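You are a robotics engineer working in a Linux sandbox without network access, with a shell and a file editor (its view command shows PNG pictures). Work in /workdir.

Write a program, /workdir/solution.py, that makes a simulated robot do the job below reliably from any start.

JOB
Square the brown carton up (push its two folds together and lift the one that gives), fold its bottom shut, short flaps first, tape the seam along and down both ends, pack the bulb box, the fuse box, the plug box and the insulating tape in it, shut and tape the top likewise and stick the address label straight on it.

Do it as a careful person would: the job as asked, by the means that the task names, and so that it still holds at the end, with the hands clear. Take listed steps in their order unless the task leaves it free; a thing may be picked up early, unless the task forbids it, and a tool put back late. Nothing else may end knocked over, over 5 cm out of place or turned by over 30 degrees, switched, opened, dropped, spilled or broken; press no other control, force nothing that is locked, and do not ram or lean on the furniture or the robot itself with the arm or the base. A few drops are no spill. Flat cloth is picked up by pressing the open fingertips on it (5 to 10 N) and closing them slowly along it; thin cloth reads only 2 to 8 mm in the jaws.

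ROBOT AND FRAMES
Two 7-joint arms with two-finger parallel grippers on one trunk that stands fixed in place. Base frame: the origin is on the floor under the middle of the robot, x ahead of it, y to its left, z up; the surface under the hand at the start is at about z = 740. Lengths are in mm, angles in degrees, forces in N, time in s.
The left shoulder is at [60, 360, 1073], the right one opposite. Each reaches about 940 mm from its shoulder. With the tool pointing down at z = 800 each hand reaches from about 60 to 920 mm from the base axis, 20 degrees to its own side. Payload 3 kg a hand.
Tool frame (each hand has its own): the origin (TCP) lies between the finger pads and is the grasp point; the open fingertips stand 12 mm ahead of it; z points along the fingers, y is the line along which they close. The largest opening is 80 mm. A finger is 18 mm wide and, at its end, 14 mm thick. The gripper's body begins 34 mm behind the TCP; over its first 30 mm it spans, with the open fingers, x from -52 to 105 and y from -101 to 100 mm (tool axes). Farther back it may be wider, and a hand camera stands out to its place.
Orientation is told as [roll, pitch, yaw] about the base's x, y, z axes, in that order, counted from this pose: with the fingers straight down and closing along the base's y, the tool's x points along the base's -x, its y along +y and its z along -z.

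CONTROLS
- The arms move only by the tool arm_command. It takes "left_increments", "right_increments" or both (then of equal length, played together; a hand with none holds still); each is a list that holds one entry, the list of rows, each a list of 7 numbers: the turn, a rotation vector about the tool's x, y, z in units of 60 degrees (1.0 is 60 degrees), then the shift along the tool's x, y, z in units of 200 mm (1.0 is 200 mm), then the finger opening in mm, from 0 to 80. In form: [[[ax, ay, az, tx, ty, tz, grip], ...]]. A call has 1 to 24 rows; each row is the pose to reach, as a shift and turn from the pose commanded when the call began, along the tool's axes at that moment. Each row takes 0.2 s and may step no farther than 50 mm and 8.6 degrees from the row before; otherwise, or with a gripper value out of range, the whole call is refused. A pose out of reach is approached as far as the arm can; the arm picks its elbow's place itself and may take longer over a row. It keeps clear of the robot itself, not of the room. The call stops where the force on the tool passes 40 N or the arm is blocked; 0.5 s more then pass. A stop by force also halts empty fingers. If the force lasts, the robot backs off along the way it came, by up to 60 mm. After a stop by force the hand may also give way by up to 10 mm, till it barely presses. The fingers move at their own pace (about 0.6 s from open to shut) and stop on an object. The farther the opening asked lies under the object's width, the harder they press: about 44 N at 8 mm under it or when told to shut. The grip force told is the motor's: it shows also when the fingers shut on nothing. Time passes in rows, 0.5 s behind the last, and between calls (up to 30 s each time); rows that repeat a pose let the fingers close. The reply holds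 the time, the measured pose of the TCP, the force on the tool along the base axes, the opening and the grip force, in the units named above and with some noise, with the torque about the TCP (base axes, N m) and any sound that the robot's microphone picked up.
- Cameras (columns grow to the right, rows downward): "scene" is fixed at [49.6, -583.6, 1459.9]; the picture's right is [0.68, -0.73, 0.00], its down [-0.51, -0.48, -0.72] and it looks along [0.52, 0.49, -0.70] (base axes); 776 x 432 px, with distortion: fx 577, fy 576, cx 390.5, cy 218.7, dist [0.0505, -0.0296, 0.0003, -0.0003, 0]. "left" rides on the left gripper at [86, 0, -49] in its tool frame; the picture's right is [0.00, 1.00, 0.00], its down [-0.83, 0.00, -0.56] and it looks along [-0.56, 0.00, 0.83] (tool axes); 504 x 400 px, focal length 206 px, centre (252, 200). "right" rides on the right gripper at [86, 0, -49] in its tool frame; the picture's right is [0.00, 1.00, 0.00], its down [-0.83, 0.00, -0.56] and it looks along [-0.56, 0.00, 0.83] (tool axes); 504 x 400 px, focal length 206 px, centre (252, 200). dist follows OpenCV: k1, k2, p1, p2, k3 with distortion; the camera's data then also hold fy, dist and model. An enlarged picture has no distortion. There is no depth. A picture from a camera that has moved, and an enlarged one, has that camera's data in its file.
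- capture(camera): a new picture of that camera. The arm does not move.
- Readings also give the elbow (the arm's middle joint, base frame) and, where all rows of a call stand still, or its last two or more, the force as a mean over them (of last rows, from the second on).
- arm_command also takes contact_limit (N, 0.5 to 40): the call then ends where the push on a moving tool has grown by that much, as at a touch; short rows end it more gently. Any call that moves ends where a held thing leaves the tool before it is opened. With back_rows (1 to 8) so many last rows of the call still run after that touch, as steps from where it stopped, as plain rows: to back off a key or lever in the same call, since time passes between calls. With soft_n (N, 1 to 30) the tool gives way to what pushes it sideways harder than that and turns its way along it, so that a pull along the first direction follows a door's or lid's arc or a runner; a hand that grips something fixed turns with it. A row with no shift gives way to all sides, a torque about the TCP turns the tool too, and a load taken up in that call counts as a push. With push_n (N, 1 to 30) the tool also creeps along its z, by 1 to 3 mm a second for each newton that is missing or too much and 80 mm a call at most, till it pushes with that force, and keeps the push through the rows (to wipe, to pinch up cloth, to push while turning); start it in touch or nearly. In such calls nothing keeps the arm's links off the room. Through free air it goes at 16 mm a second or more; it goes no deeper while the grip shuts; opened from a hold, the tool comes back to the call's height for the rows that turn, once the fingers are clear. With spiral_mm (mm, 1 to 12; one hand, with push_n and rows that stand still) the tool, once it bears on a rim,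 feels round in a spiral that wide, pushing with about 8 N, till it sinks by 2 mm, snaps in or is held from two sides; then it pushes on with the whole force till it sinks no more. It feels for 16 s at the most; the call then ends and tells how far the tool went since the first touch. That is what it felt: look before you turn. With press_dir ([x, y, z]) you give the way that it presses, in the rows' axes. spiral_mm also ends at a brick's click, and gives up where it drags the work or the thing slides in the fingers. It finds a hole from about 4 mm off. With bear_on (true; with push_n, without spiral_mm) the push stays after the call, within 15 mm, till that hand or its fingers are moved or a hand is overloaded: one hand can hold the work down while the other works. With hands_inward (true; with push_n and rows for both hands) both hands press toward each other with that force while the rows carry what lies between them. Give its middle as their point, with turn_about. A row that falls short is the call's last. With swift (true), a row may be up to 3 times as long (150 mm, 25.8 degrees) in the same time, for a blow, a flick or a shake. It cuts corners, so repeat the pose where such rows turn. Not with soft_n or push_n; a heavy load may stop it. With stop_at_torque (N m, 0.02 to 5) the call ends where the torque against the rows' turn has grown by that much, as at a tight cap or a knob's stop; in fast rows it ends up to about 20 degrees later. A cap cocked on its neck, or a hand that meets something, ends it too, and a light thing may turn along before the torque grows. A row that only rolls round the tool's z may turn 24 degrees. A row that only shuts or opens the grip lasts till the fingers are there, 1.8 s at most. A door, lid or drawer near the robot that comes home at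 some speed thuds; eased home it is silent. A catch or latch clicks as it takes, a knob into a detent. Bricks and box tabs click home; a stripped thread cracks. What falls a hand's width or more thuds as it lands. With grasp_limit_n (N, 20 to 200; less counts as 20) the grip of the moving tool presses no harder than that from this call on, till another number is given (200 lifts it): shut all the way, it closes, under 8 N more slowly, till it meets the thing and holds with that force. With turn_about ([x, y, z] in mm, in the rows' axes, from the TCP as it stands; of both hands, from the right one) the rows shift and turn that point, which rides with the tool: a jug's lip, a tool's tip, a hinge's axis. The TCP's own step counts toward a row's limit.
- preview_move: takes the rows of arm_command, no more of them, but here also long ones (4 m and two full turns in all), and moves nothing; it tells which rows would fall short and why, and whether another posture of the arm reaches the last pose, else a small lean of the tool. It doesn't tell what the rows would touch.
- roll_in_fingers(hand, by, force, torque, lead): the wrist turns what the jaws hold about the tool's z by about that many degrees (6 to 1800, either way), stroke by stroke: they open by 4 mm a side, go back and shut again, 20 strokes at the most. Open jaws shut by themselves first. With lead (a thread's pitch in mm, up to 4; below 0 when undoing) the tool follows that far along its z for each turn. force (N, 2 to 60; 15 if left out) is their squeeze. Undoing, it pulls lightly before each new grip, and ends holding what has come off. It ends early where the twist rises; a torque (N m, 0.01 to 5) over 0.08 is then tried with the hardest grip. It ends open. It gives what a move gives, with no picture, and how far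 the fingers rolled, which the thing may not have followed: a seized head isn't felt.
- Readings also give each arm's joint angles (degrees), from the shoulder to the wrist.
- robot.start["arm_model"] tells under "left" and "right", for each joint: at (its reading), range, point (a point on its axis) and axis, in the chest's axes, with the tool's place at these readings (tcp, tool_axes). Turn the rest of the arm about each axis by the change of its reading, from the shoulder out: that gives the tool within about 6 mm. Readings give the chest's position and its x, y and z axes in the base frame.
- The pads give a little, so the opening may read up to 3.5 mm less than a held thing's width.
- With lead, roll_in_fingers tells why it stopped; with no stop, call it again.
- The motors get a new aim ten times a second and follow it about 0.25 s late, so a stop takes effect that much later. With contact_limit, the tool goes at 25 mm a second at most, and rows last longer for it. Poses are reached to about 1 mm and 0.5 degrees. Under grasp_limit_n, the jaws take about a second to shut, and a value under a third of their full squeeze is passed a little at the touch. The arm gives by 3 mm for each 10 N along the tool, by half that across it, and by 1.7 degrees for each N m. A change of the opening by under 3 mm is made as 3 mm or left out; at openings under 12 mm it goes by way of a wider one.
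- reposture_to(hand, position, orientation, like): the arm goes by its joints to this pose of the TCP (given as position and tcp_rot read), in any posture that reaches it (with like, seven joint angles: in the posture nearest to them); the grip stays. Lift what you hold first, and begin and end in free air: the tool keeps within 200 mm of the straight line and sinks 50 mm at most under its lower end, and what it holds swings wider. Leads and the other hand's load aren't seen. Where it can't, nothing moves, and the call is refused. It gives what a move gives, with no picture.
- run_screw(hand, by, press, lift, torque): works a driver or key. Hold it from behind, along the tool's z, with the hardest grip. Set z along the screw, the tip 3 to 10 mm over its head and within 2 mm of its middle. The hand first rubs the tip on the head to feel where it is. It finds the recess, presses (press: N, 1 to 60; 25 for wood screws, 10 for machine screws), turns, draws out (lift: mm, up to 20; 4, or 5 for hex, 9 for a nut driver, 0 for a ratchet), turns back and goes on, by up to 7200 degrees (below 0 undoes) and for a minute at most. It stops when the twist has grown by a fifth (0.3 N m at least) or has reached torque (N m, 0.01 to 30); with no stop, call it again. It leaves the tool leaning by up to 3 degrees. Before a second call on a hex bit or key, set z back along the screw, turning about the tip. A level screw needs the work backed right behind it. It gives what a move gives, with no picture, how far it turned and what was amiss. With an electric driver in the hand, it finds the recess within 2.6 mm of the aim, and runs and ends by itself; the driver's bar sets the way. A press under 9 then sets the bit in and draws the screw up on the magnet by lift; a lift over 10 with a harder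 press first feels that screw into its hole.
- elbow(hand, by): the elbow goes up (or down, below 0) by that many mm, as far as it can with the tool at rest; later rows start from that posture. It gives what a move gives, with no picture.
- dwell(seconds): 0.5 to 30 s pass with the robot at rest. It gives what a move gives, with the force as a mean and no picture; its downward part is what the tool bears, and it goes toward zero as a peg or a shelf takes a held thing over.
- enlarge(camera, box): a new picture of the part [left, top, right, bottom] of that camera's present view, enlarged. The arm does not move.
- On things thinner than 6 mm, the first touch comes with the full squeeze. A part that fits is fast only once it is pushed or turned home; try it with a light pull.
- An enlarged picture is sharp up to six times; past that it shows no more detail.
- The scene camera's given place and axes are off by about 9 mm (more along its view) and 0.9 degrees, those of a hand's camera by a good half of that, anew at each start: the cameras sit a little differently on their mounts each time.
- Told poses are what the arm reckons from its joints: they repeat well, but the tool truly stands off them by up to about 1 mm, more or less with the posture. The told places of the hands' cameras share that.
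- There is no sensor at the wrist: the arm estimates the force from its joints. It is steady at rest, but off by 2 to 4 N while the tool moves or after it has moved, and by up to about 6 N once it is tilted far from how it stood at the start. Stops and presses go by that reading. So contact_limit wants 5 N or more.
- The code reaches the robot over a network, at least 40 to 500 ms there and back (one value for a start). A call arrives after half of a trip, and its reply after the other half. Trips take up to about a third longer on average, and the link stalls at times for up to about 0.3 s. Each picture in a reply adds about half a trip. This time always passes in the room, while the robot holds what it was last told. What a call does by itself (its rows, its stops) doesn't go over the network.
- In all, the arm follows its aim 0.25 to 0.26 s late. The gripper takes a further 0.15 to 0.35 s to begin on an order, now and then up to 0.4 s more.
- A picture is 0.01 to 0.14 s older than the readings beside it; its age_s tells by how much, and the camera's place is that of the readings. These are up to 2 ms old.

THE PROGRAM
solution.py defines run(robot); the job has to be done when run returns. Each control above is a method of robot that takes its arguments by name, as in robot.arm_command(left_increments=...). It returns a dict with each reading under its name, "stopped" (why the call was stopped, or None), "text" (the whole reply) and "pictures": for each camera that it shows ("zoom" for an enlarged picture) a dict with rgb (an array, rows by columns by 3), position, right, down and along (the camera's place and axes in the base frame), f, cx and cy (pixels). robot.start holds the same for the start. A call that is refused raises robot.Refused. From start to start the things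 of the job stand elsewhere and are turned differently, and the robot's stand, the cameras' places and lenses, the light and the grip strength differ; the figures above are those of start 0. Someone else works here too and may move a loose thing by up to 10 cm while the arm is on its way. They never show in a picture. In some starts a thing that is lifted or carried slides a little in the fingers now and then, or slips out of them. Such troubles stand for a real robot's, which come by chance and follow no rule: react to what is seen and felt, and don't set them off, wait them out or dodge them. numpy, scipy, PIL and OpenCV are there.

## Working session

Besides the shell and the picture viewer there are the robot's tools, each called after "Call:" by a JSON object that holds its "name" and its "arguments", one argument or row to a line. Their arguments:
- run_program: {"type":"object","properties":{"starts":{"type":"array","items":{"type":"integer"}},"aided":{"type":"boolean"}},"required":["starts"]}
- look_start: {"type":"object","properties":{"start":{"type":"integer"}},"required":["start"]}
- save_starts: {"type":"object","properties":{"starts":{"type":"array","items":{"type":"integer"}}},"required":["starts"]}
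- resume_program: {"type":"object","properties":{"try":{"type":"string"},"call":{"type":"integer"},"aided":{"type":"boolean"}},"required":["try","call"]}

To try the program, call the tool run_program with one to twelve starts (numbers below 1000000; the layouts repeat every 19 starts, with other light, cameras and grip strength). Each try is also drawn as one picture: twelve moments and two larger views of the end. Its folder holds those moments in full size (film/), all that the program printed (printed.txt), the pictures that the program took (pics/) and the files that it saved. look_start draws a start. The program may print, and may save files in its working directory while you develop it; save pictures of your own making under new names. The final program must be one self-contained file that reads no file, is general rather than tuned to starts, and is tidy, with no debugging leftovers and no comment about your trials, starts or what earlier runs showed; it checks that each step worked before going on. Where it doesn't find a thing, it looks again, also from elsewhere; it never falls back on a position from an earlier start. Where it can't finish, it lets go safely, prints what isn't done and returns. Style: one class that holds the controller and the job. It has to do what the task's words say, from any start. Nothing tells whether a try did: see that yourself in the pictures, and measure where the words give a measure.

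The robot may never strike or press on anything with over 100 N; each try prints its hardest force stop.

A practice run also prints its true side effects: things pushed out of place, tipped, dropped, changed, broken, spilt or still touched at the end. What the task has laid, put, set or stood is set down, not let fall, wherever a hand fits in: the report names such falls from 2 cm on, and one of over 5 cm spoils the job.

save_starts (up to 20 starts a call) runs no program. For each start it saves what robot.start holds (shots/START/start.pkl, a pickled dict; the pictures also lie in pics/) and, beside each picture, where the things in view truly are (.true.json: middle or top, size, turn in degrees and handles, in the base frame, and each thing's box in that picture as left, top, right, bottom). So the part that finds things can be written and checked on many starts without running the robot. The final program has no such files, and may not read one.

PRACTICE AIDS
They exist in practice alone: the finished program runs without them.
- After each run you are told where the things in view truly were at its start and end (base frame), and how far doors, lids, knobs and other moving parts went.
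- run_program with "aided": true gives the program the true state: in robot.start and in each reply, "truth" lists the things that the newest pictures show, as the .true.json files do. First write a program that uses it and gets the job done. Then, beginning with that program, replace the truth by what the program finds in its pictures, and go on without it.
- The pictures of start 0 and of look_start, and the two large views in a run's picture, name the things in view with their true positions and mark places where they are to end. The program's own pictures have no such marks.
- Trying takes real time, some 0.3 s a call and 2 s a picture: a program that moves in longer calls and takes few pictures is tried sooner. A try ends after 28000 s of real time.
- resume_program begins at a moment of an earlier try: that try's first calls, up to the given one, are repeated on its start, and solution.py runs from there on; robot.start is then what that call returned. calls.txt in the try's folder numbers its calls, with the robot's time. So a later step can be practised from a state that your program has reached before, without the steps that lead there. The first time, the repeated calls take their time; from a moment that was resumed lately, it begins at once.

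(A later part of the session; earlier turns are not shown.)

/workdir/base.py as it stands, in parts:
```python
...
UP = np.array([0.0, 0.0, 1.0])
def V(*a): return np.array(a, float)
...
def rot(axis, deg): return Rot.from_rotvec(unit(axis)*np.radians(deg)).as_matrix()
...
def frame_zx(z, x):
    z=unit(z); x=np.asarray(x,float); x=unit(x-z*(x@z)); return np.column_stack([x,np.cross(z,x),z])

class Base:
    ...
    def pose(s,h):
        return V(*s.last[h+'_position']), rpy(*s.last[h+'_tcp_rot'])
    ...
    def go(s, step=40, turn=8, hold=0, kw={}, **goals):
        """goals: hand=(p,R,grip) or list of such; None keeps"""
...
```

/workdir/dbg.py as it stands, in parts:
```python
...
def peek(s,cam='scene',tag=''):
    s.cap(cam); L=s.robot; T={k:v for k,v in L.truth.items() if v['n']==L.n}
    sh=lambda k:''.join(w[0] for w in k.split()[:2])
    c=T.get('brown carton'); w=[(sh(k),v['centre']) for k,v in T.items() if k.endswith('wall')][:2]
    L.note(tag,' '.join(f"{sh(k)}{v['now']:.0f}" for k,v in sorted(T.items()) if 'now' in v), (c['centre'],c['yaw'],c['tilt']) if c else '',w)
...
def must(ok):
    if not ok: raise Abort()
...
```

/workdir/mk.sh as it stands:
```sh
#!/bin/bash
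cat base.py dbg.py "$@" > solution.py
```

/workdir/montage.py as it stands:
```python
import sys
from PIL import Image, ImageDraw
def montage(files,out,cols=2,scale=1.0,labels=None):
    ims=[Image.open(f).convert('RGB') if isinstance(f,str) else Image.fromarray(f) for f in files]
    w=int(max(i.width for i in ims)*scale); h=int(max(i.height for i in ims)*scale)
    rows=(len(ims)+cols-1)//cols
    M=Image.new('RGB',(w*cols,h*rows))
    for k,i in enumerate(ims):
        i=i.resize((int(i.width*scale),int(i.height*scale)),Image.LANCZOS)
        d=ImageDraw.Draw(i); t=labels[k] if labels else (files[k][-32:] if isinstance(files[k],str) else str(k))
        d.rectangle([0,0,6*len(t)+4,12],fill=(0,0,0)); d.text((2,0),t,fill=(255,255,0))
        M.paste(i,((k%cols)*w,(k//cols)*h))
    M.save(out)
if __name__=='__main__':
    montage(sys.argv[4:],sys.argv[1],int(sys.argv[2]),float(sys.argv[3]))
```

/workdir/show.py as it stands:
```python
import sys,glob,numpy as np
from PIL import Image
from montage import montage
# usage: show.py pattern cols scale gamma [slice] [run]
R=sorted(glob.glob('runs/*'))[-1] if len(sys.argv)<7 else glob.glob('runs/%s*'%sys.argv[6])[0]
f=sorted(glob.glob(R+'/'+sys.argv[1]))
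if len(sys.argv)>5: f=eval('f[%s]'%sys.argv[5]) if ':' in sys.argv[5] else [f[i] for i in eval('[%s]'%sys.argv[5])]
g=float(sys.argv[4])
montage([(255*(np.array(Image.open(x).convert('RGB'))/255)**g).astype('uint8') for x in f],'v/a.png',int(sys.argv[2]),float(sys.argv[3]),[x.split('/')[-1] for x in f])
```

View /workdir/start0/pics/000_scene.png

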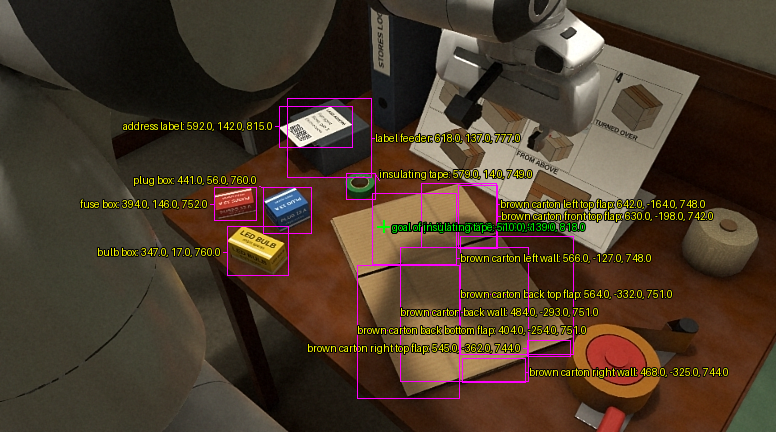

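```bash
cd /workdir; for r in runs/00[2-9]* runs/010*; do echo $r $(ls $r/pics | tr '\n' ' '); done; cat runs/020_start15/log.txt | cut -c1-420 | head -40
```

```text
runs/002_start5 000_left.json 000_left.png 000_right.json 000_right.png 000_scene.json 000_scene.png 002_right.json 002_right.png 003_zoom.json 003_zoom.png 004_left.json 004_left.png 006_right.json 006_right.png 007_zoom.json 007_zoom.png 008_left.json 008_left.png 009_zoom.json 009_zoom.png 012_right.json 012_right.png 013_zoom.json 013_zoom.png 014_scene.json 014_scene.png
runs/003_start5 000_left.json 000_left.png 000_right.json 000_right.png 000_scene.json 000_scene.png 002_right.json 002_right.png 003_zoom.json 003_zoom.png 004_zoom.json 004_zoom.png 005_zoom.json 005_zoom.png 006_zoom.json 006_zoom.png 008_right.json 008_right.png 009_zoom.json 009_zoom.png 012_right.json 012_right.png 013_zoom.json 013_zoom.png 018_right.json 018_right.png 019_zoom.json 019_zoom.png 023_right.json 023_right.png 024_zoom.json 024_zoom.png
runs/004_start5 000_left.json 000_left.png 000_right.json 000_right.png 000_scene.json 000_scene.png 002_right.json 002_right.png 003_zoom.json 003_zoom.png 005_right.json 005_right.png 006_zoom.json 006_zoom.png 009_right.json 009_right.png 010_zoom.json 010_zoom.png 012_right.json 012_right.png 013_zoom.json 013_zoom.png 015_right.json 015_right.png 016_zoom.json 016_zoom.png 018_right.json 018_right.png 019_zoom.json 019_zoom.png 021_right.json 021_right.png 022_zoom.json 022_zoom.png 025_left.json 025_left.png 026_zoom.json 026_zoom.png 028_left.json 028_left.png 029_zoom.json 029_zoom.png
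runs/005_start5 000_left.json 000_left.png 000_right.json 000_right.png 000_scene.json 000_scene.png 002_right.json 002_right.png 003_zoom.json 003_zoom.png 005_right.json 005_right.png 006_zoom.json 006_zoom.png 009_right.json 009_right.png 010_zoom.json 010_zoom.png 012_right.json 012_right.png 013_zoom.json 013_zoom.png 015_right.json 015_right.png 016_zoom.json 016_zoom.png 018_right.json 018_right.png 019_zoom.json 019_zoom.png 021_right.json 021_right.png 022_zoom.json 022_zoom.png 025_left.json 025_left.png 026_zoom.json 026_zoom.png 028_left.json 028_left.png 029_zoom.json 029_zoom.png
runs/006_start18 000_left.json 000_left.png 000_right.json 000_right.png 000_scene.json 000_scene.png 002_left.json 002_left.png 003_right.json 003_right.png 006_left.json 006_left.png 007_right.json 007_right.png 014_right.json 014_right.png 018_scene.json 018_scene.png 022_scene.json 022_scene.png 027_scene.json 027_scene.png 028_right.json 028_right.png
runs/007_start18 000_left.json 000_left.png 000_right.json 000_right.png 000_scene.json 000_scene.png 002_zoom.json 002_zoom.png 005_zoom.json 005_zoom.png 009_zoom.json 009_zoom.png 011_zoom.json 011_zoom.png 023_right.json 023_right.png 027_scene.json 027_scene.png 030_scene.json 030_scene.png 033_scene.json 033_scene.png 035_scene.json 035_scene.png
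runs/008_start18 000_left.json 000_left.png 000_right.json 000_right.png 000_scene.json 000_scene.png 011_right.json 011_right.png 015_scene.json 015_scene.png 018_scene.json 018_scene.png 021_scene.json 021_scene.png 023_scene.json 023_scene.png
runs/009_start18 000_left.json 000_left.png 000_right.json 000_right.png 000_scene.json 000_scene.png 011_scene.json 011_scene.png 017_scene.json 017_scene.png 019_scene.json 019_scene.png 021_scene.json 021_scene.png 024_scene.json 024_scene.png
runs/010_start18 000_left.json 000_left.png 000_right.json 000_right.png 000_scene.json 000_scene.png 008_scene.json 008_scene.png 010_scene.json 010_scene.png 012_scene.json 012_scene.png 014_scene.json 014_scene.png 016_scene.json 016_scene.png 018_scene.json 018_scene.png 020_scene.json 020_scene.png
1 arm_com t99.1   |l [413.4 -142.9 1007.8] [14.0 -42.4 -94.5] F[0.6 0.9 1.2] T[0.04 -0.05 0.01] w49.7 g0 q[-15 24 62 133 -47 -3 -3] |r [440.7 -450.5 1007.5] [-13.9 -42.3 104.6] F[-0.5 -0.6 1.3] T[-0.19 0.09 -0.08] w49.9 g0 q[29 -22 -58 145 25 64 -137] >>stops so far: 3, the hardest at 48 N
2 arm_com t101.1   |l [414.6 -158.7 837.3] [13.7 -42.4 -94.3] F[1.3 1.2 1.8] T[0.23 -0.01 -0.02] w49.7 g0 q[31 38 15 127 -31 -26 -15] |r [439.2 -433.7 836.8] [-13.9 -42.4 104.7] F[-0.9 -0.1 0.5] T[-0.04 0.17 -0.12] w49.9 g0 q[34 24 -59 143 67 71 -177] >>stops so far: 3, the hardest at 48 N
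3 arm_com t103.1   |l [415.3 -168.6 837.2] [13.7 -42.4 -94.3] F[0.5 2.5 0.5] T[0.08 0.01 0.02] w49.7 g0 q[32 39 15 126 -30 -25 -15] |r [438.6 -424.3 837.7] [-13.8 -42.3 104.6] F[-0.7 -2.1 1.2] T[-0.11 0.05 -0.22] w49.9 g0 q[35 23 -59 144 68 70 -176] >>stops so far: 3, the hardest at 48 N
4 arm_com t104.6   |l [415.6 -168.9 836.9] [13.7 -42.2 -94.3] F[-0.2 6.5 0.3] T[0.09 -0.02 -0.01] w49.7 g0 q[32 39 15 125 -30 -25 -15] |r [438.6 -424.5 838.2] [-13.8 -42.2 104.5] F[-0.8 -6.3 0.6] T[-0.06 -0.05 -0.23] w49.9 g0 q[35 22 -59 145 68 69 -176] >>stops so far: 3, the hardest at 48 N
5 arm_com t106.0   |l [416.1 -169.0 836.9] [13.6 -42.2 -94.2] F[-0.6 9.4 0.3] T[0.16 -0.03 0.0] w49.7 g0 q[32 39 15 125 -30 -25 -15] |r [438.2 -424.4 837.9] [-13.8 -42.1 104.5] F[0.6 -9.4 0.4] T[0.0 0.04 -0.1] w49.9 g0 q[36 22 -59 145 68 69 -176] >>stops so far: 3, the hardest at 48 N
6 capture tNone {'camera': 'scene'} 
#  {'backW': 88, 'back top': 1, 'rightW': 91, 'right top': 1, 'leftW': 91, 'left top': -1, 'back bottom': 0, 'right bottom': 0, 'left bottom': 0, 'front bottom': 0, 'front top': 1} {'centre': [442.0, -297.0, 742.0], 'yaw': -85.0, 'tilt': 0}
7 arm_com t107.2   |l [416.8 -169.2 857.2] [13.6 -42.2 -94.2] F[-0.2 9.1 -1.1] T[0.14 -0.1 -0.09] w49.7 g0 q[30 36 17 126 -32 -23 -13] |r [438.2 -424.5 858.4] [-13.9 -42.1 104.5] F[0.5 -10.1 -0.7] T[0.09 0.16 -0.06] w49.9 g0 q[38 17 -62 146 63 67 -173] >>stops so far: 3, the hardest at 48 N
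8 capture tNone {'camera': 'scene'} 
#  {'backW': 89, 'back top': 1, 'rightW': 90, 'right top': 1, 'leftW': 90, 'left top': -1, 'back bottom': 0, 'right bottom': 0, 'left bottom': 0, 'front bottom': 0, 'front top': 1} {'centre': [442.0, -297.0, 742.0], 'yaw': -85.0, 'tilt': 0}
9 arm_com t109.8   |l [412.0 -164.4 927.2] [-37.9 -36.2 -55.0] F[0.0 8.1 -2.1] T[0.04 0.03 0.02] w49.9 g0 q[-21 64 71 124 -37 14 -6] |r [455.8 -415.1 927.3] [38.2 -35.9 74.7] F[1.1 -7.5 -1.2] T[-0.2 -0.06 -0.23] w50.2 g0 q[39 28 -62 124 39 98 -134] >>stops so far: 3, the hardest at 48 N
10 capture tNone {'camera': 'scene'} 
#  {'backW': 88, 'back top': 1, 'rightW': 91, 'right top': 1, 'leftW': 91, 'left top': -1, 'back bottom': 0, 'right bottom': 0, 'left bottom': 0, 'front bottom': 0, 'front top': 1} {'centre': [412.0, -297.0, 765.0], 'yaw': -81.0, 'tilt': 11}
11 arm_com t112.9   |l [410.8 -165.2 905.4] [-82.5 -6.7 -32.6] F[-1.1 11.4 0.4] T[0.55 -0.09 -0.1] w49.9 g0 q[-25 90 74 117 1 29 -20] |r [476.3 -412.3 906.3] [82.1 -6.4 62.3] F[1.0 -8.3 -1.2] T[-0.33 0.06 -0.11] w49.9 g0 q[23 58 -48 90 31 135 -112] >>stops so far: 3, the hardest at 48 N
12 capture tNone {'camera': 'scene'} 
#  {'backW': 89, 'back top': 1, 'rightW': 91, 'right top': 1, 'leftW': 91, 'left top': -1, 'back bottom': 0, 'right bottom': 0, 'left bottom': 0, 'front bottom': 0, 'front top': 1} {'centre': [416.0, -299.0, 742.0], 'yaw': -75.0, 'tilt': 0}
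13 arm_com t115.3   |l [410.7 -166.1 884.2] [-82.5 -6.7 -32.7] F[-1.8 11.2 1.3] T[0.6 -0.21 -0.14] w49.9 g1 q[-23 86 72 116 11 30 -29] |r [476.5 -413.3 884.5] [82.2 -6.3 62.3] F[2.4 -9.6 -1.4] T[-0.36 0.07 -0.08] w49.9 g0 q[22 60 -47 89 32 134 -112] >>stops so far: 3, the hardest at 48 N
14 capture tNone {'camera': 'scene'} 
#  {'backW': 89, 'back top': 1, 'rightW': 90, 'right top': 1, 'leftW': 90, 'left top': -1, 'back bottom': 0, 'right bottom': 0, 'left bottom': 0, 'front bottom': 0, 'front top': 1} {'centre': [416.0, -298.0, 742.0], 'yaw': -75.0, 'tilt': 0}
15 arm_com t116.9   |l [410.8 -165.7 879.2] [-82.5 -6.7 -32.6] F[-1.8 11.1 1.2] T[0.56 -0.09 -0.13] w49.9 g0 q[-23 86 71 115 11 30 -30] |r [476.3 -412.9 879.7] [82.2 -6.3 62.3] F[2.1 -9.4 0.7] T[-0.49 -0.2 -0.14] w50.2 g0 q[22 61 -47 89 32 134 -112] >>stops so far: 3, the hardest at 48 N
16 capture tNone {'camera': 'scene'} 
#  {'backW': 89, 'back top': 1, 'rightW': 90, 'right top': 1, 'leftW': 90, 'left top': -1, 'back bottom': 0, 'right bottom': 0, 'left bottom': 0, 'front bottom': 0, 'front top': 1} {'centre': [416.0, -297.0, 742.0], 'yaw': -75.0, 'tilt': 0}
17 arm_com t119.0   |l [406.3 -154.5 879.7] [-82.8 -7.1 -32.7] F[1.6 0.7 0.2] T[0.22 -0.17 -0.23] w49.7 g0 q[-25 86 71 118 11 30 -30] |r [478.8 -423.4 879.7] [82.6 -6.9 62.3] F[-0.9 0.2 -1.5] T[-0.22 0.15 -0.12] w49.9 g0 q[20 61 -46 87 31 134 -113] >>stops so far: 3, the hardest at 48 N
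18 capture tNone {'camera': 'scene'} 
#  {'backW': 89, 'back top': 1, 'rightW': 90, 'right top': 1, 'leftW': 90, 'left top': -1, 'back bottom': 0, 'right bottom': 0, 'left bottom': 0, 'front bottom': 0, 'front top': 1} {'centre': [416.0, -297.0, 742.0], 'yaw': -75.0, 'tilt': 0}
19 arm_com t122.8   |l [394.9 -120.0 1082.7] [-0.1 -43.2 -74.9] F[1.3 0.9 -0.3] T[0.13 -0.03 -0.06] w49.7 g0 q[-50 19 104 139 -6 5 -21] |r [485.9 -457.6 1082.7] [0.1 -43.1 105.0] F[-0.7 -0.5 -0.6] T[-0.03 0.0 -0.1] w49.9 g0 q[41 -7 -66 122 25 89 -134] >>stops so far: 3, the hardest at 48 N
20 capture tNone {'camera': 'scene'} 
#  {'backW': 89, 'back top': 1, 'rightW': 90, 'right top': 1, 'leftW': 90, 'left top': -1, 'back bottom': 0, 'right bottom': 0, 'left bottom': 0, 'front bottom': 0, 'front top': 1} {'centre': [416.0, -297.0, 742.0], 'yaw': -75.0, 'tilt': 0}
21 capture tNone {'camera': 'left'} 
22 capture tNone {'camera': 'right'} 
```

View /workdir/runs/002_start5/pics/007_zoom.png

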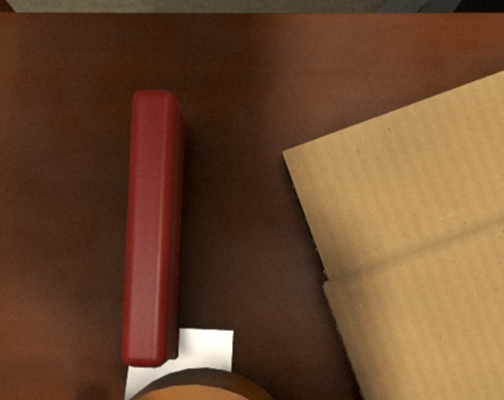

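View /workdir/runs/020_start15/film.png

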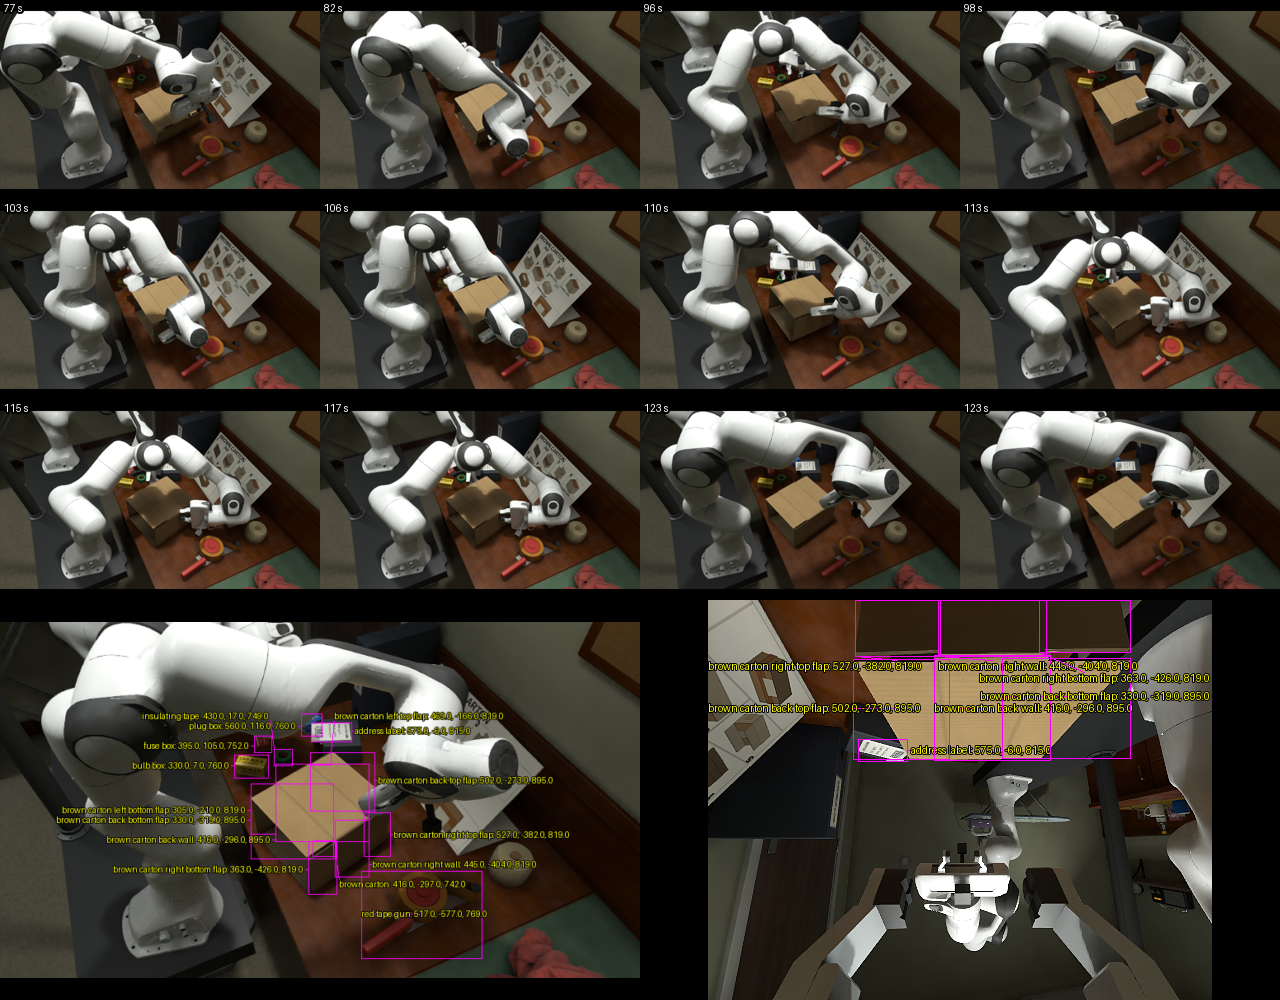

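```bash
cd /workdir; cat e4.py e5.py e6.py; for r in 022 024; do echo == $r; grep -v ' capture ' runs/${r}_start15/log.txt | sed -e 's/ q\[[^]]*\]//g' -e 's/arm_com //' -e 's/ >>stops.*//' -e 's/ T\[[^]]*\]//g' | cut -c1-200 | head -36; done
```

```text
def main(s,L):
    s.grip['right']=0
    P=V(430,-300,1050)
    cp=cam_pose(P+V(70,0,0),300,-90,0)
    must(s.go(left=cp)); zoom_at(s,'left',P+V(60,29,10),135)
    cp=cam_pose(P+V(185,0,-25),190,-90,0)
    must(s.go(left=cp)); zoom_at(s,'left',P+V(180,29,-20),45)
    cp=cam_pose(P+V(185,0,-25),220,-100,35)
    must(s.go(left=cp)); zoom_at(s,'left',P+V(180,0,-20),55)
    s.go(turn=5,right=(P+V(100,0,-80),rot([0,1,0],-60)@rpy(90,0,0)))
    zoom_at(s,'left',P+V(100,0,-80)+rot([0,1,0],-60)@V(180,0,-20),70)
def main(s,L):
    s.grip['right']=0
    T=V(-1,0,0); y=-330
    Rl=rpy(0,-30,-90)
    must(s.go(left=[(V(480,-60,1000),Rl),(V(480,-170,800),Rl,80)],right=[(V(450,-330,1080),gun_pose(V(0,0,0),T,0)[1])]))
    s.go(step=8,left=(V(480,-170,761),),hold=2)
    def shot(x): zoom_at(s,'left',V(x,y,770),70)
    for th,z in ((0,760),(33,760)):
        must(s.go(right=gun_pose(V(510,y,790),T,th)))
        s.go(step=4,right=gun_pose(V(510,y,z),T,th),hold=5)
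        shot(490)
        p=s.cmd['right'][0]
        for d in (10,30,60):
            s.go(step=3,right=(p+T*d,),hold=2); 
        shot(480)
        s.go(step=4,right=(p+T*70+UP*20,),hold=2); shot(480)
def main(s,L):
    c=V(427,-180,740); ex=D(-83); ey=np.cross(UP,ex)
    must(s.go(right=(c+UP*120,rpy(0,0,0),0),hold=2))
    for n,a,b in (('left wall',-30,0),('left bottom flap',-30,-85),('back bottom flap',120,-85),('back wall',120,0),('back wall side',120,0)):
        R=rpy(0,0,0)
        if 'side' in n: R=R@rot([0,1,0],45)
        p=c+ex*a+ey*b+UP*(12+(9 if a<0 else 12.5)+(3 if 'side' in n else 0))
        must(s.go(right=[(s.cmd['right'][0],R),(p+UP*15,R)],hold=0))
        L.note(n)
        s.go(step=4,right=(p-UP*5,),hold=2)
        s.go(step=4,right=(p-UP*5+ex*16,),hold=1)
        s.go(step=4,right=(p-UP*5,),hold=1)
        s.go(step=8,right=(p+UP*15,))
    peek(s,'right')
== 022
1 t1.6   |r [441.1 -298.9 860.1] [0.0 0.0 0.1] F[-0.7 0.3 3.3] w49.9 g0
2 t6.0   |r [441.4 -299.2 780.5] [-0.1 -24.9 0.1] F[-2.0 -1.0 2.4] w49.9 g0
# lean 25 0 50 [ 441.6 -299.1  766.2]
3 t8.5   |r [441.7 -299.0 767.1] [0.3 -24.9 -0.1] F[1.4 -1.0 28.3] w49.9 g0
4 t11.1   |r [438.8 -292.2 767.2] [-0.4 -25.2 -0.6] F[0.5 -19.8 24.8] w48.4 g0
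5 t12.3   |r [439.6 -283.2 780.6] [-0.1 -25.0 0.0] F[-2.4 -0.7 1.9] w49.9 g0
6 t13.8   |r [441.8 -299.0 781.2] [0.2 -32.8 -0.1] F[-1.0 -0.6 2.2] w49.9 g0
# lean 33 0 50 [ 441.6 -299.1  766.5]
7 t16.2   |r [441.1 -299.7 767.1] [1.0 -33.1 -0.7] F[0.0 -0.7 29.9] w49.9 g0
8 t18.8   |r [437.9 -293.0 767.5] [-0.3 -33.2 -0.7] F[-0.8 -20.0 27.4] w48.1 g0
9 t20.0   |r [439.2 -283.3 781.2] [-0.1 -33.0 0.0] F[-0.2 -1.9 2.4] w49.9 g0
10 t21.3   |r [441.3 -299.3 781.6] [-0.1 -39.7 -0.1] F[-0.7 -1.6 1.4] w49.9 g0
# lean 40 0 50 [ 441.6 -299.1  766.5]
11 t23.7   |r [441.9 -299.4 767.4] [0.8 -36.7 -0.8] F[6.1 1.2 33.0] w50.2 g1
12 t25.9  stopped in row 8 (right hand): the force on the tool passed its limit at 40 N (the readings are from after the stop); the commanded pose is now the measured one |r [437.0 -294.4 768.3] [-0.3
13 t27.1   |r [440.4 -283.9 781.2] [-0.3 -36.8 0.2] F[-1.4 -0.3 2.1] w49.9 g0
14 t28.8   |r [441.6 -299.3 785.3] [0.4 -45.9 -1.4] F[-3.1 2.4 12.8] w49.9 g0
# lean 47 0 50 [ 441.6 -299.1  766.3]
15 t29.9   |r [441.9 -299.4 784.0] [0.0 -45.4 -1.2] F[-1.4 1.8 17.4] w49.9 g0 >>right hand out of reach, approached as far as the arm can: row 2 (row 2: joint 2, 5 at its end (1 is at the shoulder); s
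16 t32.4  stopped in row 10 (right hand): the force on the tool passed its limit at 40 N (the readings are from after the stop); the commanded pose is now the measured one |r [441.2 -296.9 778.9] [-1.
17 t33.4   |r [439.4 -283.4 780.4] [-1.5 -42.4 0.8] F[-1.9 -3.2 5.6] w49.9 g0
18 t35.6   |r [442.1 -298.4 783.2] [-10.1 -0.9 -0.2] F[0.3 -0.2 2.0] w49.9 g0
# lean 0 10 50 [ 441.6 -299.1  769.7]
19 t38.1   |r [441.8 -298.5 769.0] [-8.9 -1.1 -0.1] F[-3.9 -0.5 25.3] w49.4 g0
20 t40.7   |r [440.6 -292.4 769.2] [-10.0 -1.3 -0.4] F[-2.7 -23.0 25.7] w46.0 g0
21 t42.0   |r [439.9 -282.9 782.5] [-10.1 -1.1 -0.1] F[-1.2 0.4 1.6] w49.9 g0
22 t43.4   |r [442.6 -298.3 780.9] [-24.8 -1.0 0.0] F[0.2 0.7 0.8] w0.0 g25
# lean 0 25 0 [ 441.6 -299.1  767.4]
23 t45.8   |r [442.0 -298.8 766.4] [-24.7 -1.2 0.0] F[-5.8 -0.6 23.8] w0.0 g26
24 t48.6   |r [440.3 -292.7 766.1] [-26.0 -1.4 -0.5] F[-2.0 -24.6 24.3] w0.0 g26
25 t49.8   |r [440.0 -283.0 780.5] [-25.0 -1.2 -0.1] F[0.5 -1.5 2.4] w0.0 g26
#  {'back top': 0, 'backW': 178, 'right top': 0, 'rightW': 2, 'back bottom': 0, 'right bottom': 0, 'front top': 1, 'front bottom': 0, 'leftW': 2} {'centre': [416.0, -163.0, 746.0], 'yaw': -88.0, 'tilt
== 024
1 t2.2   |r [426.2 -179.9 859.6] [0.1 0.1 -0.2] F[0.1 -1.9 1.8] w0.0 g21
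2 t3.6   |r [422.8 -150.5 775.8] [-0.1 0.2 -0.1] F[-1.2 -0.7 3.2] w0.0 g20
# left wall
3 t5.7   |r [423.2 -150.5 762.2] [-0.1 0.0 -0.2] F[-4.0 -4.3 18.9] w0.0 g21
4 t7.5   |r [426.3 -163.7 762.3] [0.2 -0.3 0.0] F[-1.5 6.0 16.4] w0.0 g21
5 t9.3   |r [425.0 -151.4 762.3] [-0.2 -0.2 -0.3] F[0.5 -6.8 16.8] w0.0 g20
6 t10.6   |r [422.9 -150.5 775.5] [0.0 0.1 -0.2] F[-0.3 -2.0 -0.6] w0.0 g20
7 t12.0   |r [338.8 -161.5 776.4] [0.1 -0.1 -0.2] F[-0.2 -0.5 1.1] w0.0 g21
# left bottom flap
8 t14.0   |r [338.7 -160.4 762.0] [-0.1 -0.1 -0.2] F[-5.0 -2.7 20.5] w0.0 g21
9 t15.8   |r [341.7 -173.2 762.1] [0.3 -0.4 0.1] F[-1.9 7.5 17.6] w0.0 g21
10 t17.7   |r [340.5 -162.1 761.9] [-0.2 -0.2 -0.4] F[0.0 -8.6 18.8] w0.0 g20
11 t18.9   |r [338.6 -160.7 775.4] [0.0 0.1 -0.1] F[-0.6 -1.0 0.6] w0.0 g20
12 t21.3   |r [357.1 -308.8 780.0] [0.0 0.1 -0.1] F[1.1 -0.6 0.8] w0.0 g21
# back bottom flap
13 t23.3   |r [357.0 -309.3 764.3] [0.0 -0.1 -0.2] F[-3.5 -5.2 19.1] w0.0 g21
14 t24.9   |r [359.8 -322.8 764.1] [0.4 -0.3 0.1] F[-0.6 5.9 17.7] w0.0 g21
15 t26.6   |r [358.6 -310.2 764.3] [0.0 -0.2 -0.4] F[-0.4 -6.0 17.3] w0.0 g20
16 t28.6   |r [357.2 -309.3 779.3] [0.0 0.1 -0.1] F[-0.7 -0.7 1.2] w0.0 g20
17 t30.0   |r [441.1 -298.9 779.4] [0.0 0.3 -0.2] F[-0.5 -1.2 2.5] w0.0 g21
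# back wall
18 t32.0   |r [442.0 -299.9 764.7] [0.1 0.0 -0.1] F[-3.5 -1.2 16.3] w0.0 g20
19 t33.6   |r [444.5 -312.6 764.6] [0.3 -0.1 0.0] F[-1.5 6.3 15.8] w0.0 g21
20 t35.3   |r [443.3 -301.0 764.6] [-0.1 -0.1 -0.3] F[-0.3 -5.9 14.5] w0.0 g21
21 t36.5   |r [440.9 -299.4 778.9] [0.0 0.1 -0.2] F[-0.6 -0.9 0.2] w0.0 g20
22 t38.5   |r [441.3 -299.0 782.0] [0.3 45.0 0.3] F[-1.1 0.4 1.3] w0.0 g21
# back wall side
23 t40.6   |r [441.4 -299.8 766.9] [0.2 45.2 0.3] F[-3.6 -1.0 17.6] w0.0 g20
24 t42.2   |r [444.8 -312.4 767.0] [0.6 45.0 0.7] F[-2.4 7.3 17.5] w0.0 g21
25 t43.8   |r [443.8 -302.0 767.2] [-0.2 44.8 0.0] F[1.3 -8.4 17.7] w0.0 g20
26 t45.0   |r [441.6 -299.3 781.9] [0.3 44.9 0.3] F[-0.1 0.5 -1.3] w0.0 g20
#  bb0 bt0 bw178 fb0 ft0 lw2 rb0 rt0 rw2 ([435.0, -183.0, 742.0], -83.0, 0) [('bw', [452.0, -332.0, 751.0]), ('rw', [457.0, -367.0, 744.0])]
```

```bash
cd /workdir; grep -v ' capture ' runs/023_start15/log.txt | sed -e 's/ q\[[^]]*\]//g' -e 's/arm_com //' -e 's/ >>stops.*//' | cut -c1-260 | head -16; ls runs/023_start15/pics; cat runs/023_start15/printed.txt | head; python3 show.py 'pics/*right.png' 3 0.8 0.7 : 023
```

```text
1 t99.8   |l [427.6 -152.7 952.7] [-13.3 -42.4 -76.0] F[0.7 1.0 0.4] T[-0.07 -0.06 -0.1] w49.7 g0 |r [453.5 -439.5 952.6] [13.6 -42.3 85.8] F[-0.9 -0.2 0.0] T[-0.18 -0.02 -0.1] w49.9 g0
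2 t102.2   |l [428.2 -158.7 852.6] [-13.3 -42.4 -76.0] F[0.9 1.0 0.6] T[0.04 -0.03 -0.01] w49.7 g0 |r [452.9 -433.9 852.6] [13.6 -42.3 85.8] F[-1.3 -1.0 -0.3] T[-0.05 0.09 -0.19] w49.9 g0
3 t104.4   |l [430.4 -169.0 852.2] [-13.4 -42.2 -76.0] F[0.0 11.3 0.0] T[-0.12 0.02 -0.06] w49.7 g0 |r [453.0 -424.4 853.4] [13.5 -42.1 85.9] F[0.3 -9.0 -0.1] T[-0.07 -0.03 -0.06] w49.9 g0
4 t106.2   |l [429.9 -169.1 872.3] [-13.4 -42.2 -76.0] F[0.1 9.4 -1.1] T[-0.04 0.0 -0.15] w49.7 g0 |r [452.2 -424.4 873.5] [13.5 -42.1 85.8] F[0.5 -9.1 0.4] T[-0.17 0.08 0.06] w49.9 g0
# 43 bb0 bt1 bw89 lb0 lt-1 lw91 rb-0 rt2 rw91 ([442.0, -298.0, 742.0], -85.0, 0) [('bw', [442.0, -296.0, 895.0]), ('rw', [452.0, -409.0, 819.0])]
6 t107.8   |l [430.2 -168.8 852.7] [-13.4 -42.2 -76.0] F[0.4 10.1 1.0] T[0.19 0.0 -0.01] w49.7 g0 |r [452.0 -424.1 853.9] [13.5 -42.1 85.8] F[-0.6 -10.7 1.0] T[-0.02 0.01 -0.06] w49.9 g0
7 t109.1   |l [428.4 -158.9 852.5] [-13.3 -42.4 -76.0] F[2.3 0.3 0.5] T[0.14 0.11 -0.18] w49.7 g0 |r [453.0 -434.4 852.9] [13.6 -42.3 85.8] F[-1.9 0.9 0.4] T[-0.17 0.08 -0.1] w49.9 g0
8 t109.9   |l [427.2 -152.7 851.9] [-14.6 -47.2 -74.2] F[2.3 0.8 -0.1] T[0.06 0.03 -0.22] w49.7 g0 |r [453.6 -440.2 851.8] [14.3 -47.3 84.6] F[-0.2 -1.0 0.2] T[-0.07 -0.01 0.04] w49.9 g0
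9 t110.7   |l [428.2 -158.7 851.7] [-14.6 -47.1 -74.1] F[2.8 3.2 -0.2] T[-0.18 0.1 -0.15] w49.7 g0 |r [453.1 -434.2 851.9] [14.4 -47.2 84.5] F[-2.2 -1.1 -0.7] T[0.07 -0.1 -0.22] w49.9 g0
10 t113.0   |l [430.7 -168.8 851.0] [-14.6 -47.0 -74.2] F[0.5 10.9 -0.2] T[-0.01 -0.04 -0.08] w49.7 g0 |r [451.8 -424.7 852.4] [14.8 -47.0 84.0] F[-0.4 -9.6 0.8] T[-0.25 0.02 -0.17] w49.9 g0
11 t114.8   |l [429.3 -169.1 871.3] [-14.6 -47.0 -74.2] F[0.8 9.4 -1.9] T[0.02 -0.12 -0.21] w49.7 g0 |r [451.9 -424.9 871.8] [14.8 -47.0 84.0] F[0.7 -9.5 -1.4] T[0.03 0.13 -0.13] w49.9 g0
# 48 bb0 bt1 bw90 lb0 lt-1 lw90 rb-0 rt2 rw90 ([442.0, -298.0, 742.0], -85.0, 0) [('bw', [442.0, -296.0, 895.0]), ('rw', [452.0, -408.0, 819.0])]
13 t116.5   |l [429.8 -169.0 851.1] [-14.6 -47.0 -74.2] F[1.2 9.7 1.4] T[0.22 0.12 -0.17] w49.7 g0 |r [452.3 -424.6 852.6] [14.8 -47.1 84.0] F[-1.0 -8.4 0.1] T[-0.25 -0.01 -0.14] w49.9 g0
14 t117.7   |l [428.5 -158.4 851.8] [-14.6 -47.2 -74.1] F[2.8 -0.4 -0.4] T[0.06 0.12 -0.24] w49.7 g0 |r [453.0 -433.9 851.3] [15.0 -47.3 84.0] F[-1.5 0.4 -0.4] T[-0.17 0.07 -0.15] w49.9 g0
15 t118.7   |l [426.7 -153.1 849.9] [-16.4 -52.7 -71.7] F[1.3 1.2 0.3] T[0.07 -0.1 -0.06] w49.7 g0 |r [453.3 -440.6 850.3] [16.9 -52.9 81.2] F[-1.7 -0.9 -1.1] T[-0.03 0.04 -0.16] w49.9 g0
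16 t119.5   |l [427.7 -158.8 850.2] [-16.5 -52.7 -71.7] F[1.6 2.8 0.3] T[-0.06 0.0 -0.06] w49.7 g0 |r [452.0 -434.6 850.2] [16.9 -52.9 81.2] F[-1.4 0.9 -0.1] T[-0.21 0.06 -0.21] w49.9 g0
057_scene.json
057_scene.png
063_right.json
063_right.png
071_right.json
071_right.png
080_right.json
080_right.png
088_right.json
088_right.png
```

View /workdir/v/a.png

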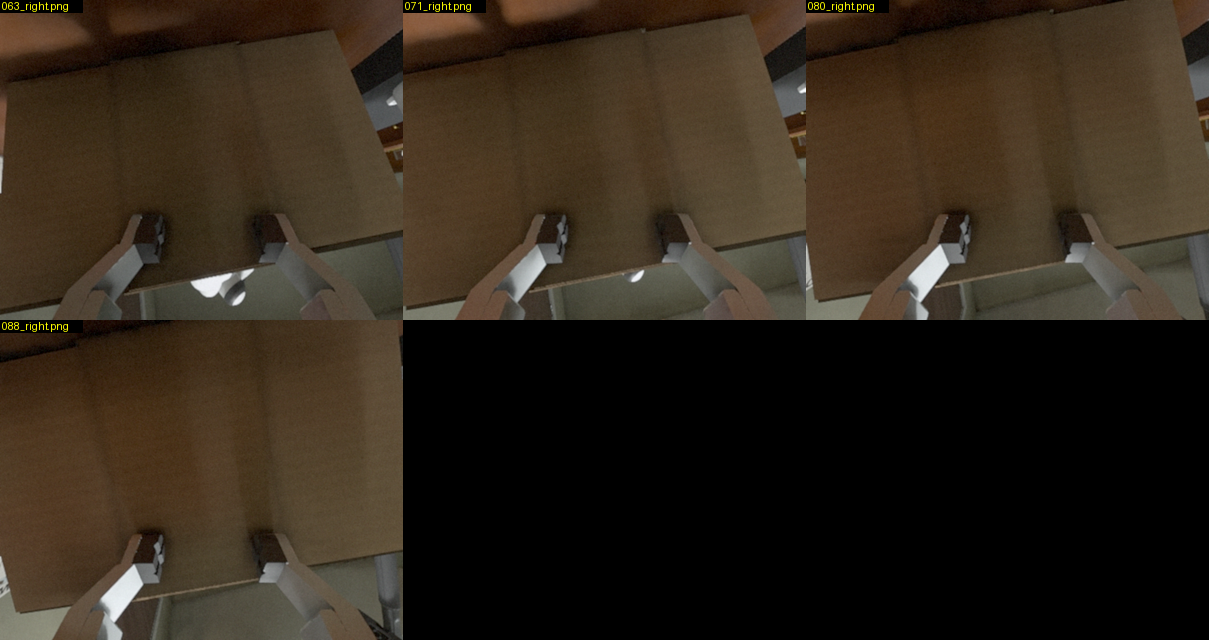

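```bash
cd /workdir; cat > pr.py <<'E'
D=lambda a:V(np.cos(np.radians(a)),np.sin(np.radians(a)),0)
def press_pose(C,ex,sg,half,beta,tilt,grip=50):
    n=-sg*ex; b=np.radians(beta)
    z=n*np.sin(b)-UP*np.cos(b); x=-n*np.cos(b)-UP*np.sin(b)
    R=rot(-ex,tilt)@frame_zx(z,x)
    return C+sg*ex*half-R@V(-9,0,12),R,grip
def press(s,rows,beta=43,grip=50,**k):
    must(s.go(**{h:[press_pose(C,D(a),sg,half,beta,t,grip) for C,a,half,t in rows] for h,sg in(('left',-1),('right',1))},**k))
E
cat > e3.py <<'E'
def main(s,L):
    C=V(441,-297,845); b=48
    press(s,[(C+UP*100,-85,130,10)],b)
    for tag,g,H,kw in (('closed',0,110.5,{}),('open20N',50,106.5,{}),('inward',50,113,dict(push_n=12,hands_inward=True))):
        press(s,[(C,-85,124,10)],b,g,step=25,hold=3)
        press(s,[(C,-85,H,10)],b,g,step=3,hold=2)
        if kw:
            P={h:s.cmd[h] for h in s.cmd}
            s.go(step=3,hold=4,kw=kw,**{h:[(P[h][0],)]*5+[(P[h][0]+UP*20,)] for h in P}); peek(s,'right',tag)
            P={h:s.cmd[h] for h in s.cmd}
            s.go(step=3,hold=2,**{h:[(P[h][0]-UP*20,)] for h in P})
        else:
            press(s,[(C+UP*20,-85,H,10)],b,g,step=5,hold=0); peek(s,'right',tag)
            press(s,[(C,-85,H,10)],b,g,step=5)
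            press(s,[(C+V(15,0,0),-85,H,10)],b,g,step=5); peek(s,'right',tag+' x')
            press(s,[(C,-85,H,10)],b,g,step=5)
        press(s,[(C,-85,124,10)],b,g,step=5)
E
./mk.sh pr.py e3.py
cat > last.sh <<'E'
#!/bin/bash
R=$(ls -d runs/* | tail -1); echo $R; cat $R/log.txt | grep -v ' capture ' | grep -v ' enlarge ' | sed -e 's/ >>stops so far: [0-9]*, the hardest at [0-9]* N//' -e 's/; the commanded pose.*got//' -e 's/ q\[[^]]*\]//g' -e 's/ T\[[^]]*\]//g' -e 's/arm_com //' | cut -c1-${2:-330} | tail -${1:-40}
E
```

```text
(no output)
```

Call:
{"name": "resume_program", "arguments": {
  "try": "runs/014_start15",
  "call": 42,
  "aided": true
}}

```text
start 15: the program ran to its end; ended at 133 s after 25 calls; force stops 0; side effects: none; picture: runs/025_start15/film.png
truly, at the start (base frame, mm): brown carton middle [427.0, -180.0, 742.0], turned -83.0 degrees; bulb box middle [330.0, 7.0, 760.0], turned -36.0 degrees; brown carton inside top [383.0, -186.0, 818.0], turned -83.0 degrees; fuse box middle [395.0, 105.0, 752.0], turned -99.0 degrees; plug box middle [560.0, 116.0, 760.0], turned -168.0 degrees; insulating tape middle [430.0, 17.0, 749.0], turned 88.0 degrees; address label middle [575.0, -6.0, 815.0], turned -111.0 degrees; label feeder middle [599.0, -15.0, 777.0], turned -111.0 degrees; brown carton back top flap middle [533.0, -319.0, 751.0], turned to 0.0 degrees (shut 90.0, open 0.0); brown carton back wall middle [445.0, -329.0, 751.0], turned to 178.0 degrees (shut 90.0, open 0.0); box file middle [813.0, 65.0, 890.0], turned -88.0 degrees; brown carton right top flap middle [533.0, -354.0, 744.0], turned to -0.0 degrees (shut 90.0, open 0.0); brown carton right wall middle [449.0, -364.0, 744.0], turned to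 2.0 degrees (shut 90.0, open 0.0); brown carton back bottom flap middle [356.0, -340.0, 751.0], turned to 0.0 degrees (shut 90.0, open 0.0); brown carton right bottom flap middle [364.0, -374.0, 744.0], turned to -0.0 degrees (shut 90.0, open 0.0); brown carton front top flap middle [515.0, -170.0, 742.0], turned to 0.0 degrees (shut 90.0, open 0.0)
truly, at the end (base frame, mm): brown carton middle [450.0, -296.0, 742.0], turned -85.0 degrees; bulb box middle [330.0, 7.0, 760.0], turned -36.0 degrees; fuse box middle [395.0, 105.0, 752.0], turned -99.0 degrees; brown carton right wall middle [459.0, -407.0, 819.0], turned to 90.2 degrees (shut 90.0, open 0.0); brown carton left wall middle [440.0, -184.0, 819.0], turned to 90.2 degrees (shut 90.0, open 0.0); brown carton right bottom flap middle [375.0, -414.0, 819.0], turned to -0.0 degrees (shut 90.0, open 0.0); brown carton left bottom flap middle [355.0, -192.0, 819.0], turned to 0.0 degrees (shut 90.0, open 0.0); brown carton left top flap middle [524.0, -176.0, 819.0], turned to -1.3 degrees (shut 90.0, open 0.0); brown carton right top flap middle [544.0, -399.0, 819.0], turned to 1.5 degrees (shut 90.0, open 0.0); brown carton back wall middle [449.0, -295.0, 895.0], turned to 89.8 degrees (shut 90.0, open 0.0); brown carton back bottom flap middle [361.0, -303.0, 895.0], turned to 0.1 degrees (shut 90.0, open 0.0); brown carton back top flap middle [538.0, -288.0, 895.0], turned to 1.4 degrees (shut 90.0, open 0.0); red tape gun middle [517.0, -577.0, 769.0], turned 11.0 degrees; brown carton front bottom flap middle [361.0, -304.0, 742.0], turned to 0.2 degrees (shut 90.0, open 0.0); brown carton front top flap middle [538.0, -288.0, 743.0], turned to 1.2 degrees (shut 90.0, open 0.0); label feeder middle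 [599.0, -15.0, 777.0], turned -111.0 degrees
truly, parts that move: brown carton back top flap turns from 90 (shut) to 0 (open) degrees: 0 at the start, 0 to 1.4 on the way, 1.4 at the end; brown carton back wall turns from 90 (shut) to 0 (open) degrees: 178 at the start, 87.4 to 178 on the way, 89.8 at the end; brown carton right top flap turns from 90 (shut) to 0 (open) degrees: -0 at the start, -0 to 1.5 on the way, 1.5 at the end; brown carton right wall turns from 90 (shut) to 0 (open) degrees: 2 at the start, 2 to 92.6 on the way, 90.2 at the end; brown carton back bottom flap turns from 90 (shut) to 0 (open) degrees: 0 at the start, 0 to 0.1 on the way, 0.1 at the end; brown carton right bottom flap turns from 90 (shut) to 0 (open) degrees: -0 at the start, -0 to -0 on the way, -0 at the end; brown carton front top flap turns from 90 (shut) to 0 (open) degrees: 0 at the start, 0 to 1.2 on the way, 1.2 at the end; brown carton left wall turns from 90 (shut) to 0 (open) degrees: 92.6 at the start, 89.7 to 92.6 on the way, 90.2 at the end
```

```bash
cd /workdir; ./last.sh 40
```

```text
runs/025_start15
1 t99.3   |l [428.0 -153.2 946.2] [-14.8 -47.3 -74.1] F[0.6 0.6 1.2] w49.7 g0 |r [453.9 -441.1 945.7] [14.5 -47.2 84.1] F[-1.8 -0.7 1.4] w49.9 g0
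2 t101.5   |l [429.5 -158.4 846.6] [-14.8 -47.2 -74.2] F[1.2 1.5 1.0] w0.0 g23 |r [453.2 -434.0 846.3] [14.5 -47.2 84.3] F[-0.6 0.0 1.2] w0.0 g22
3 t103.5   |l [431.3 -169.3 845.6] [-14.9 -47.0 -74.0] F[-0.2 10.7 0.0] w0.0 g23 |r [453.5 -424.9 846.6] [14.3 -47.0 84.3] F[0.8 -9.4 0.2] w0.0 g23
4 t105.0   |l [430.9 -169.4 865.8] [-14.8 -47.0 -74.0] F[0.5 9.2 -1.9] w0.0 g22 |r [452.9 -424.7 866.0] [14.3 -47.0 84.2] F[-0.5 -9.9 0.5] w0.0 g23
# closed bb0 bt1 bw89 lb0 lt-1 lw91 rb-0 rt2 rw91 ([442.0, -298.0, 742.0], -85.0, 0) [('bw', [442.0, -296.0, 895.0]), ('rw', [452.0, -409.0, 819.0])]
6 t106.6   |l [431.5 -169.2 845.5] [-14.9 -47.0 -74.0] F[0.9 8.5 0.9] w0.0 g23 |r [452.9 -424.9 846.9] [14.3 -47.0 84.3] F[0.0 -8.7 1.0] w0.0 g23
7 t107.8   |l [446.9 -169.1 845.9] [-14.9 -47.0 -74.0] F[-0.6 9.7 0.3] w0.0 g23 |r [467.9 -425.1 847.0] [14.4 -47.0 84.1] F[-1.2 -10.5 0.3] w0.0 g22
# closed x bb0 bt1 bw90 lb0 lt-1 lw90 rb-0 rt2 rw90 ([442.0, -298.0, 742.0], -85.0, 0) [('bw', [442.0, -298.0, 895.0]), ('rw', [452.0, -409.0, 819.0])]
9 t109.3   |l [431.8 -168.9 846.3] [-14.8 -47.0 -74.0] F[2.0 10.2 0.3] w0.0 g23 |r [453.3 -424.7 846.2] [14.3 -47.0 84.3] F[-0.9 -8.7 -0.5] w0.0 g23
10 t110.5   |l [429.6 -158.2 846.5] [-14.7 -47.2 -74.2] F[2.3 0.5 -0.3] w0.0 g23 |r [453.5 -434.0 845.8] [14.5 -47.2 84.2] F[-1.0 -0.4 -0.3] w0.0 g23
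11 t112.5   |l [429.6 -158.2 846.4] [-14.8 -47.2 -74.2] F[2.3 0.7 -0.3] w50.4 g0 |r [453.7 -433.8 846.1] [14.5 -47.2 84.3] F[-1.5 -0.3 -0.7] w49.7 g0
12 t114.8   |l [432.4 -169.6 845.7] [-14.8 -46.9 -74.1] F[-0.4 19.8 -0.5] w50.4 g0 |r [453.1 -425.1 847.9] [14.2 -46.8 84.4] F[1.5 -18.3 -0.8] w49.7 g0
13 t116.2   |l [431.8 -169.8 865.5] [-14.9 -46.9 -74.2] F[0.3 19.0 -1.1] w50.4 g0 |r [452.9 -425.1 866.9] [14.2 -46.8 84.3] F[0.0 -19.1 0.1] w49.7 g0
# open20N bb0 bt1 bw90 lb0 lt-1 lw90 rb-0 rt2 rw90 ([442.0, -298.0, 742.0], -85.0, 0) [('bw', [442.0, -297.0, 895.0]), ('rw', [452.0, -409.0, 819.0])]
15 t117.9   |l [431.9 -169.7 845.4] [-14.8 -46.9 -74.1] F[1.0 19.4 0.7] w50.4 g0 |r [453.2 -425.3 847.9] [14.2 -46.8 84.4] F[0.5 -19.3 0.0] w49.7 g0
16 t119.1   |l [447.7 -169.6 845.7] [-14.8 -46.9 -74.2] F[-1.2 20.6 -0.9] w50.4 g0 |r [468.2 -425.0 847.7] [14.3 -46.8 84.2] F[-0.1 -19.7 0.0] w49.7 g0
# open20N x bb0 bt1 bw90 lb0 lt-1 lw90 rb-0 rt2 rw90 ([449.0, -299.0, 742.0], -85.0, 0) [('bw', [449.0, -297.0, 895.0]), ('rw', [459.0, -410.0, 819.0])]
18 t120.5   |l [433.0 -169.6 845.0] [-14.8 -46.9 -74.2] F[1.3 20.4 -0.4] w50.4 g0 |r [453.1 -425.1 847.0] [14.1 -46.8 84.4] F[2.2 -19.0 0.7] w49.7 g0
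19 t122.0   |l [429.7 -159.1 846.6] [-14.7 -47.2 -74.2] F[0.9 0.2 -0.6] w50.4 g0 |r [454.0 -434.0 846.0] [14.5 -47.2 84.2] F[-0.9 -0.4 0.9] w49.7 g0
20 t123.4   |l [429.4 -159.1 846.5] [-14.8 -47.2 -74.2] F[0.7 0.4 -0.4] w50.4 g0 |r [453.9 -433.8 846.1] [14.5 -47.2 84.3] F[-1.0 -0.4 1.0] w49.7 g0
21 t125.2   |l [430.5 -168.3 845.9] [-14.8 -47.1 -74.2] F[0.7 5.3 -0.1] w50.4 g0 |r [452.5 -424.4 846.1] [14.4 -47.1 84.3] F[-0.6 -3.3 0.1] w49.7 g0
22 t129.1 {'push_n': 12, 'hands_inward': True}  |l [430.9 -169.5 866.0] [-14.8 -47.0 -74.2] F[1.1 13.3 -1.6] w50.4 g0 |r [453.0 -424.8 866.5] [14.3 -47.0 84.3] F[0.0 -10.9 0.1] w49.7 g0
# inward bb0 bt1 bw90 lb0 lt-1 lw90 rb-0 rt2 rw90 ([450.0, -297.0, 742.0], -85.0, 0) [('bw', [449.0, -296.0, 895.0]), ('rw', [459.0, -408.0, 819.0])]
24 t131.7   |l [431.6 -169.2 845.9] [-14.8 -47.0 -74.2] F[0.7 13.2 1.3] w50.4 g0 |r [452.7 -425.2 846.9] [14.3 -47.0 84.3] F[-0.1 -12.4 -0.2] w49.7 g0
25 t132.9   |l [428.6 -162.2 847.1] [-14.7 -47.2 -74.2] F[1.7 0.2 0.1] w50.4 g0 |r [452.2 -430.2 845.7] [15.0 -47.2 83.8] F[-1.3 0.3 1.4] w49.7 g0
```

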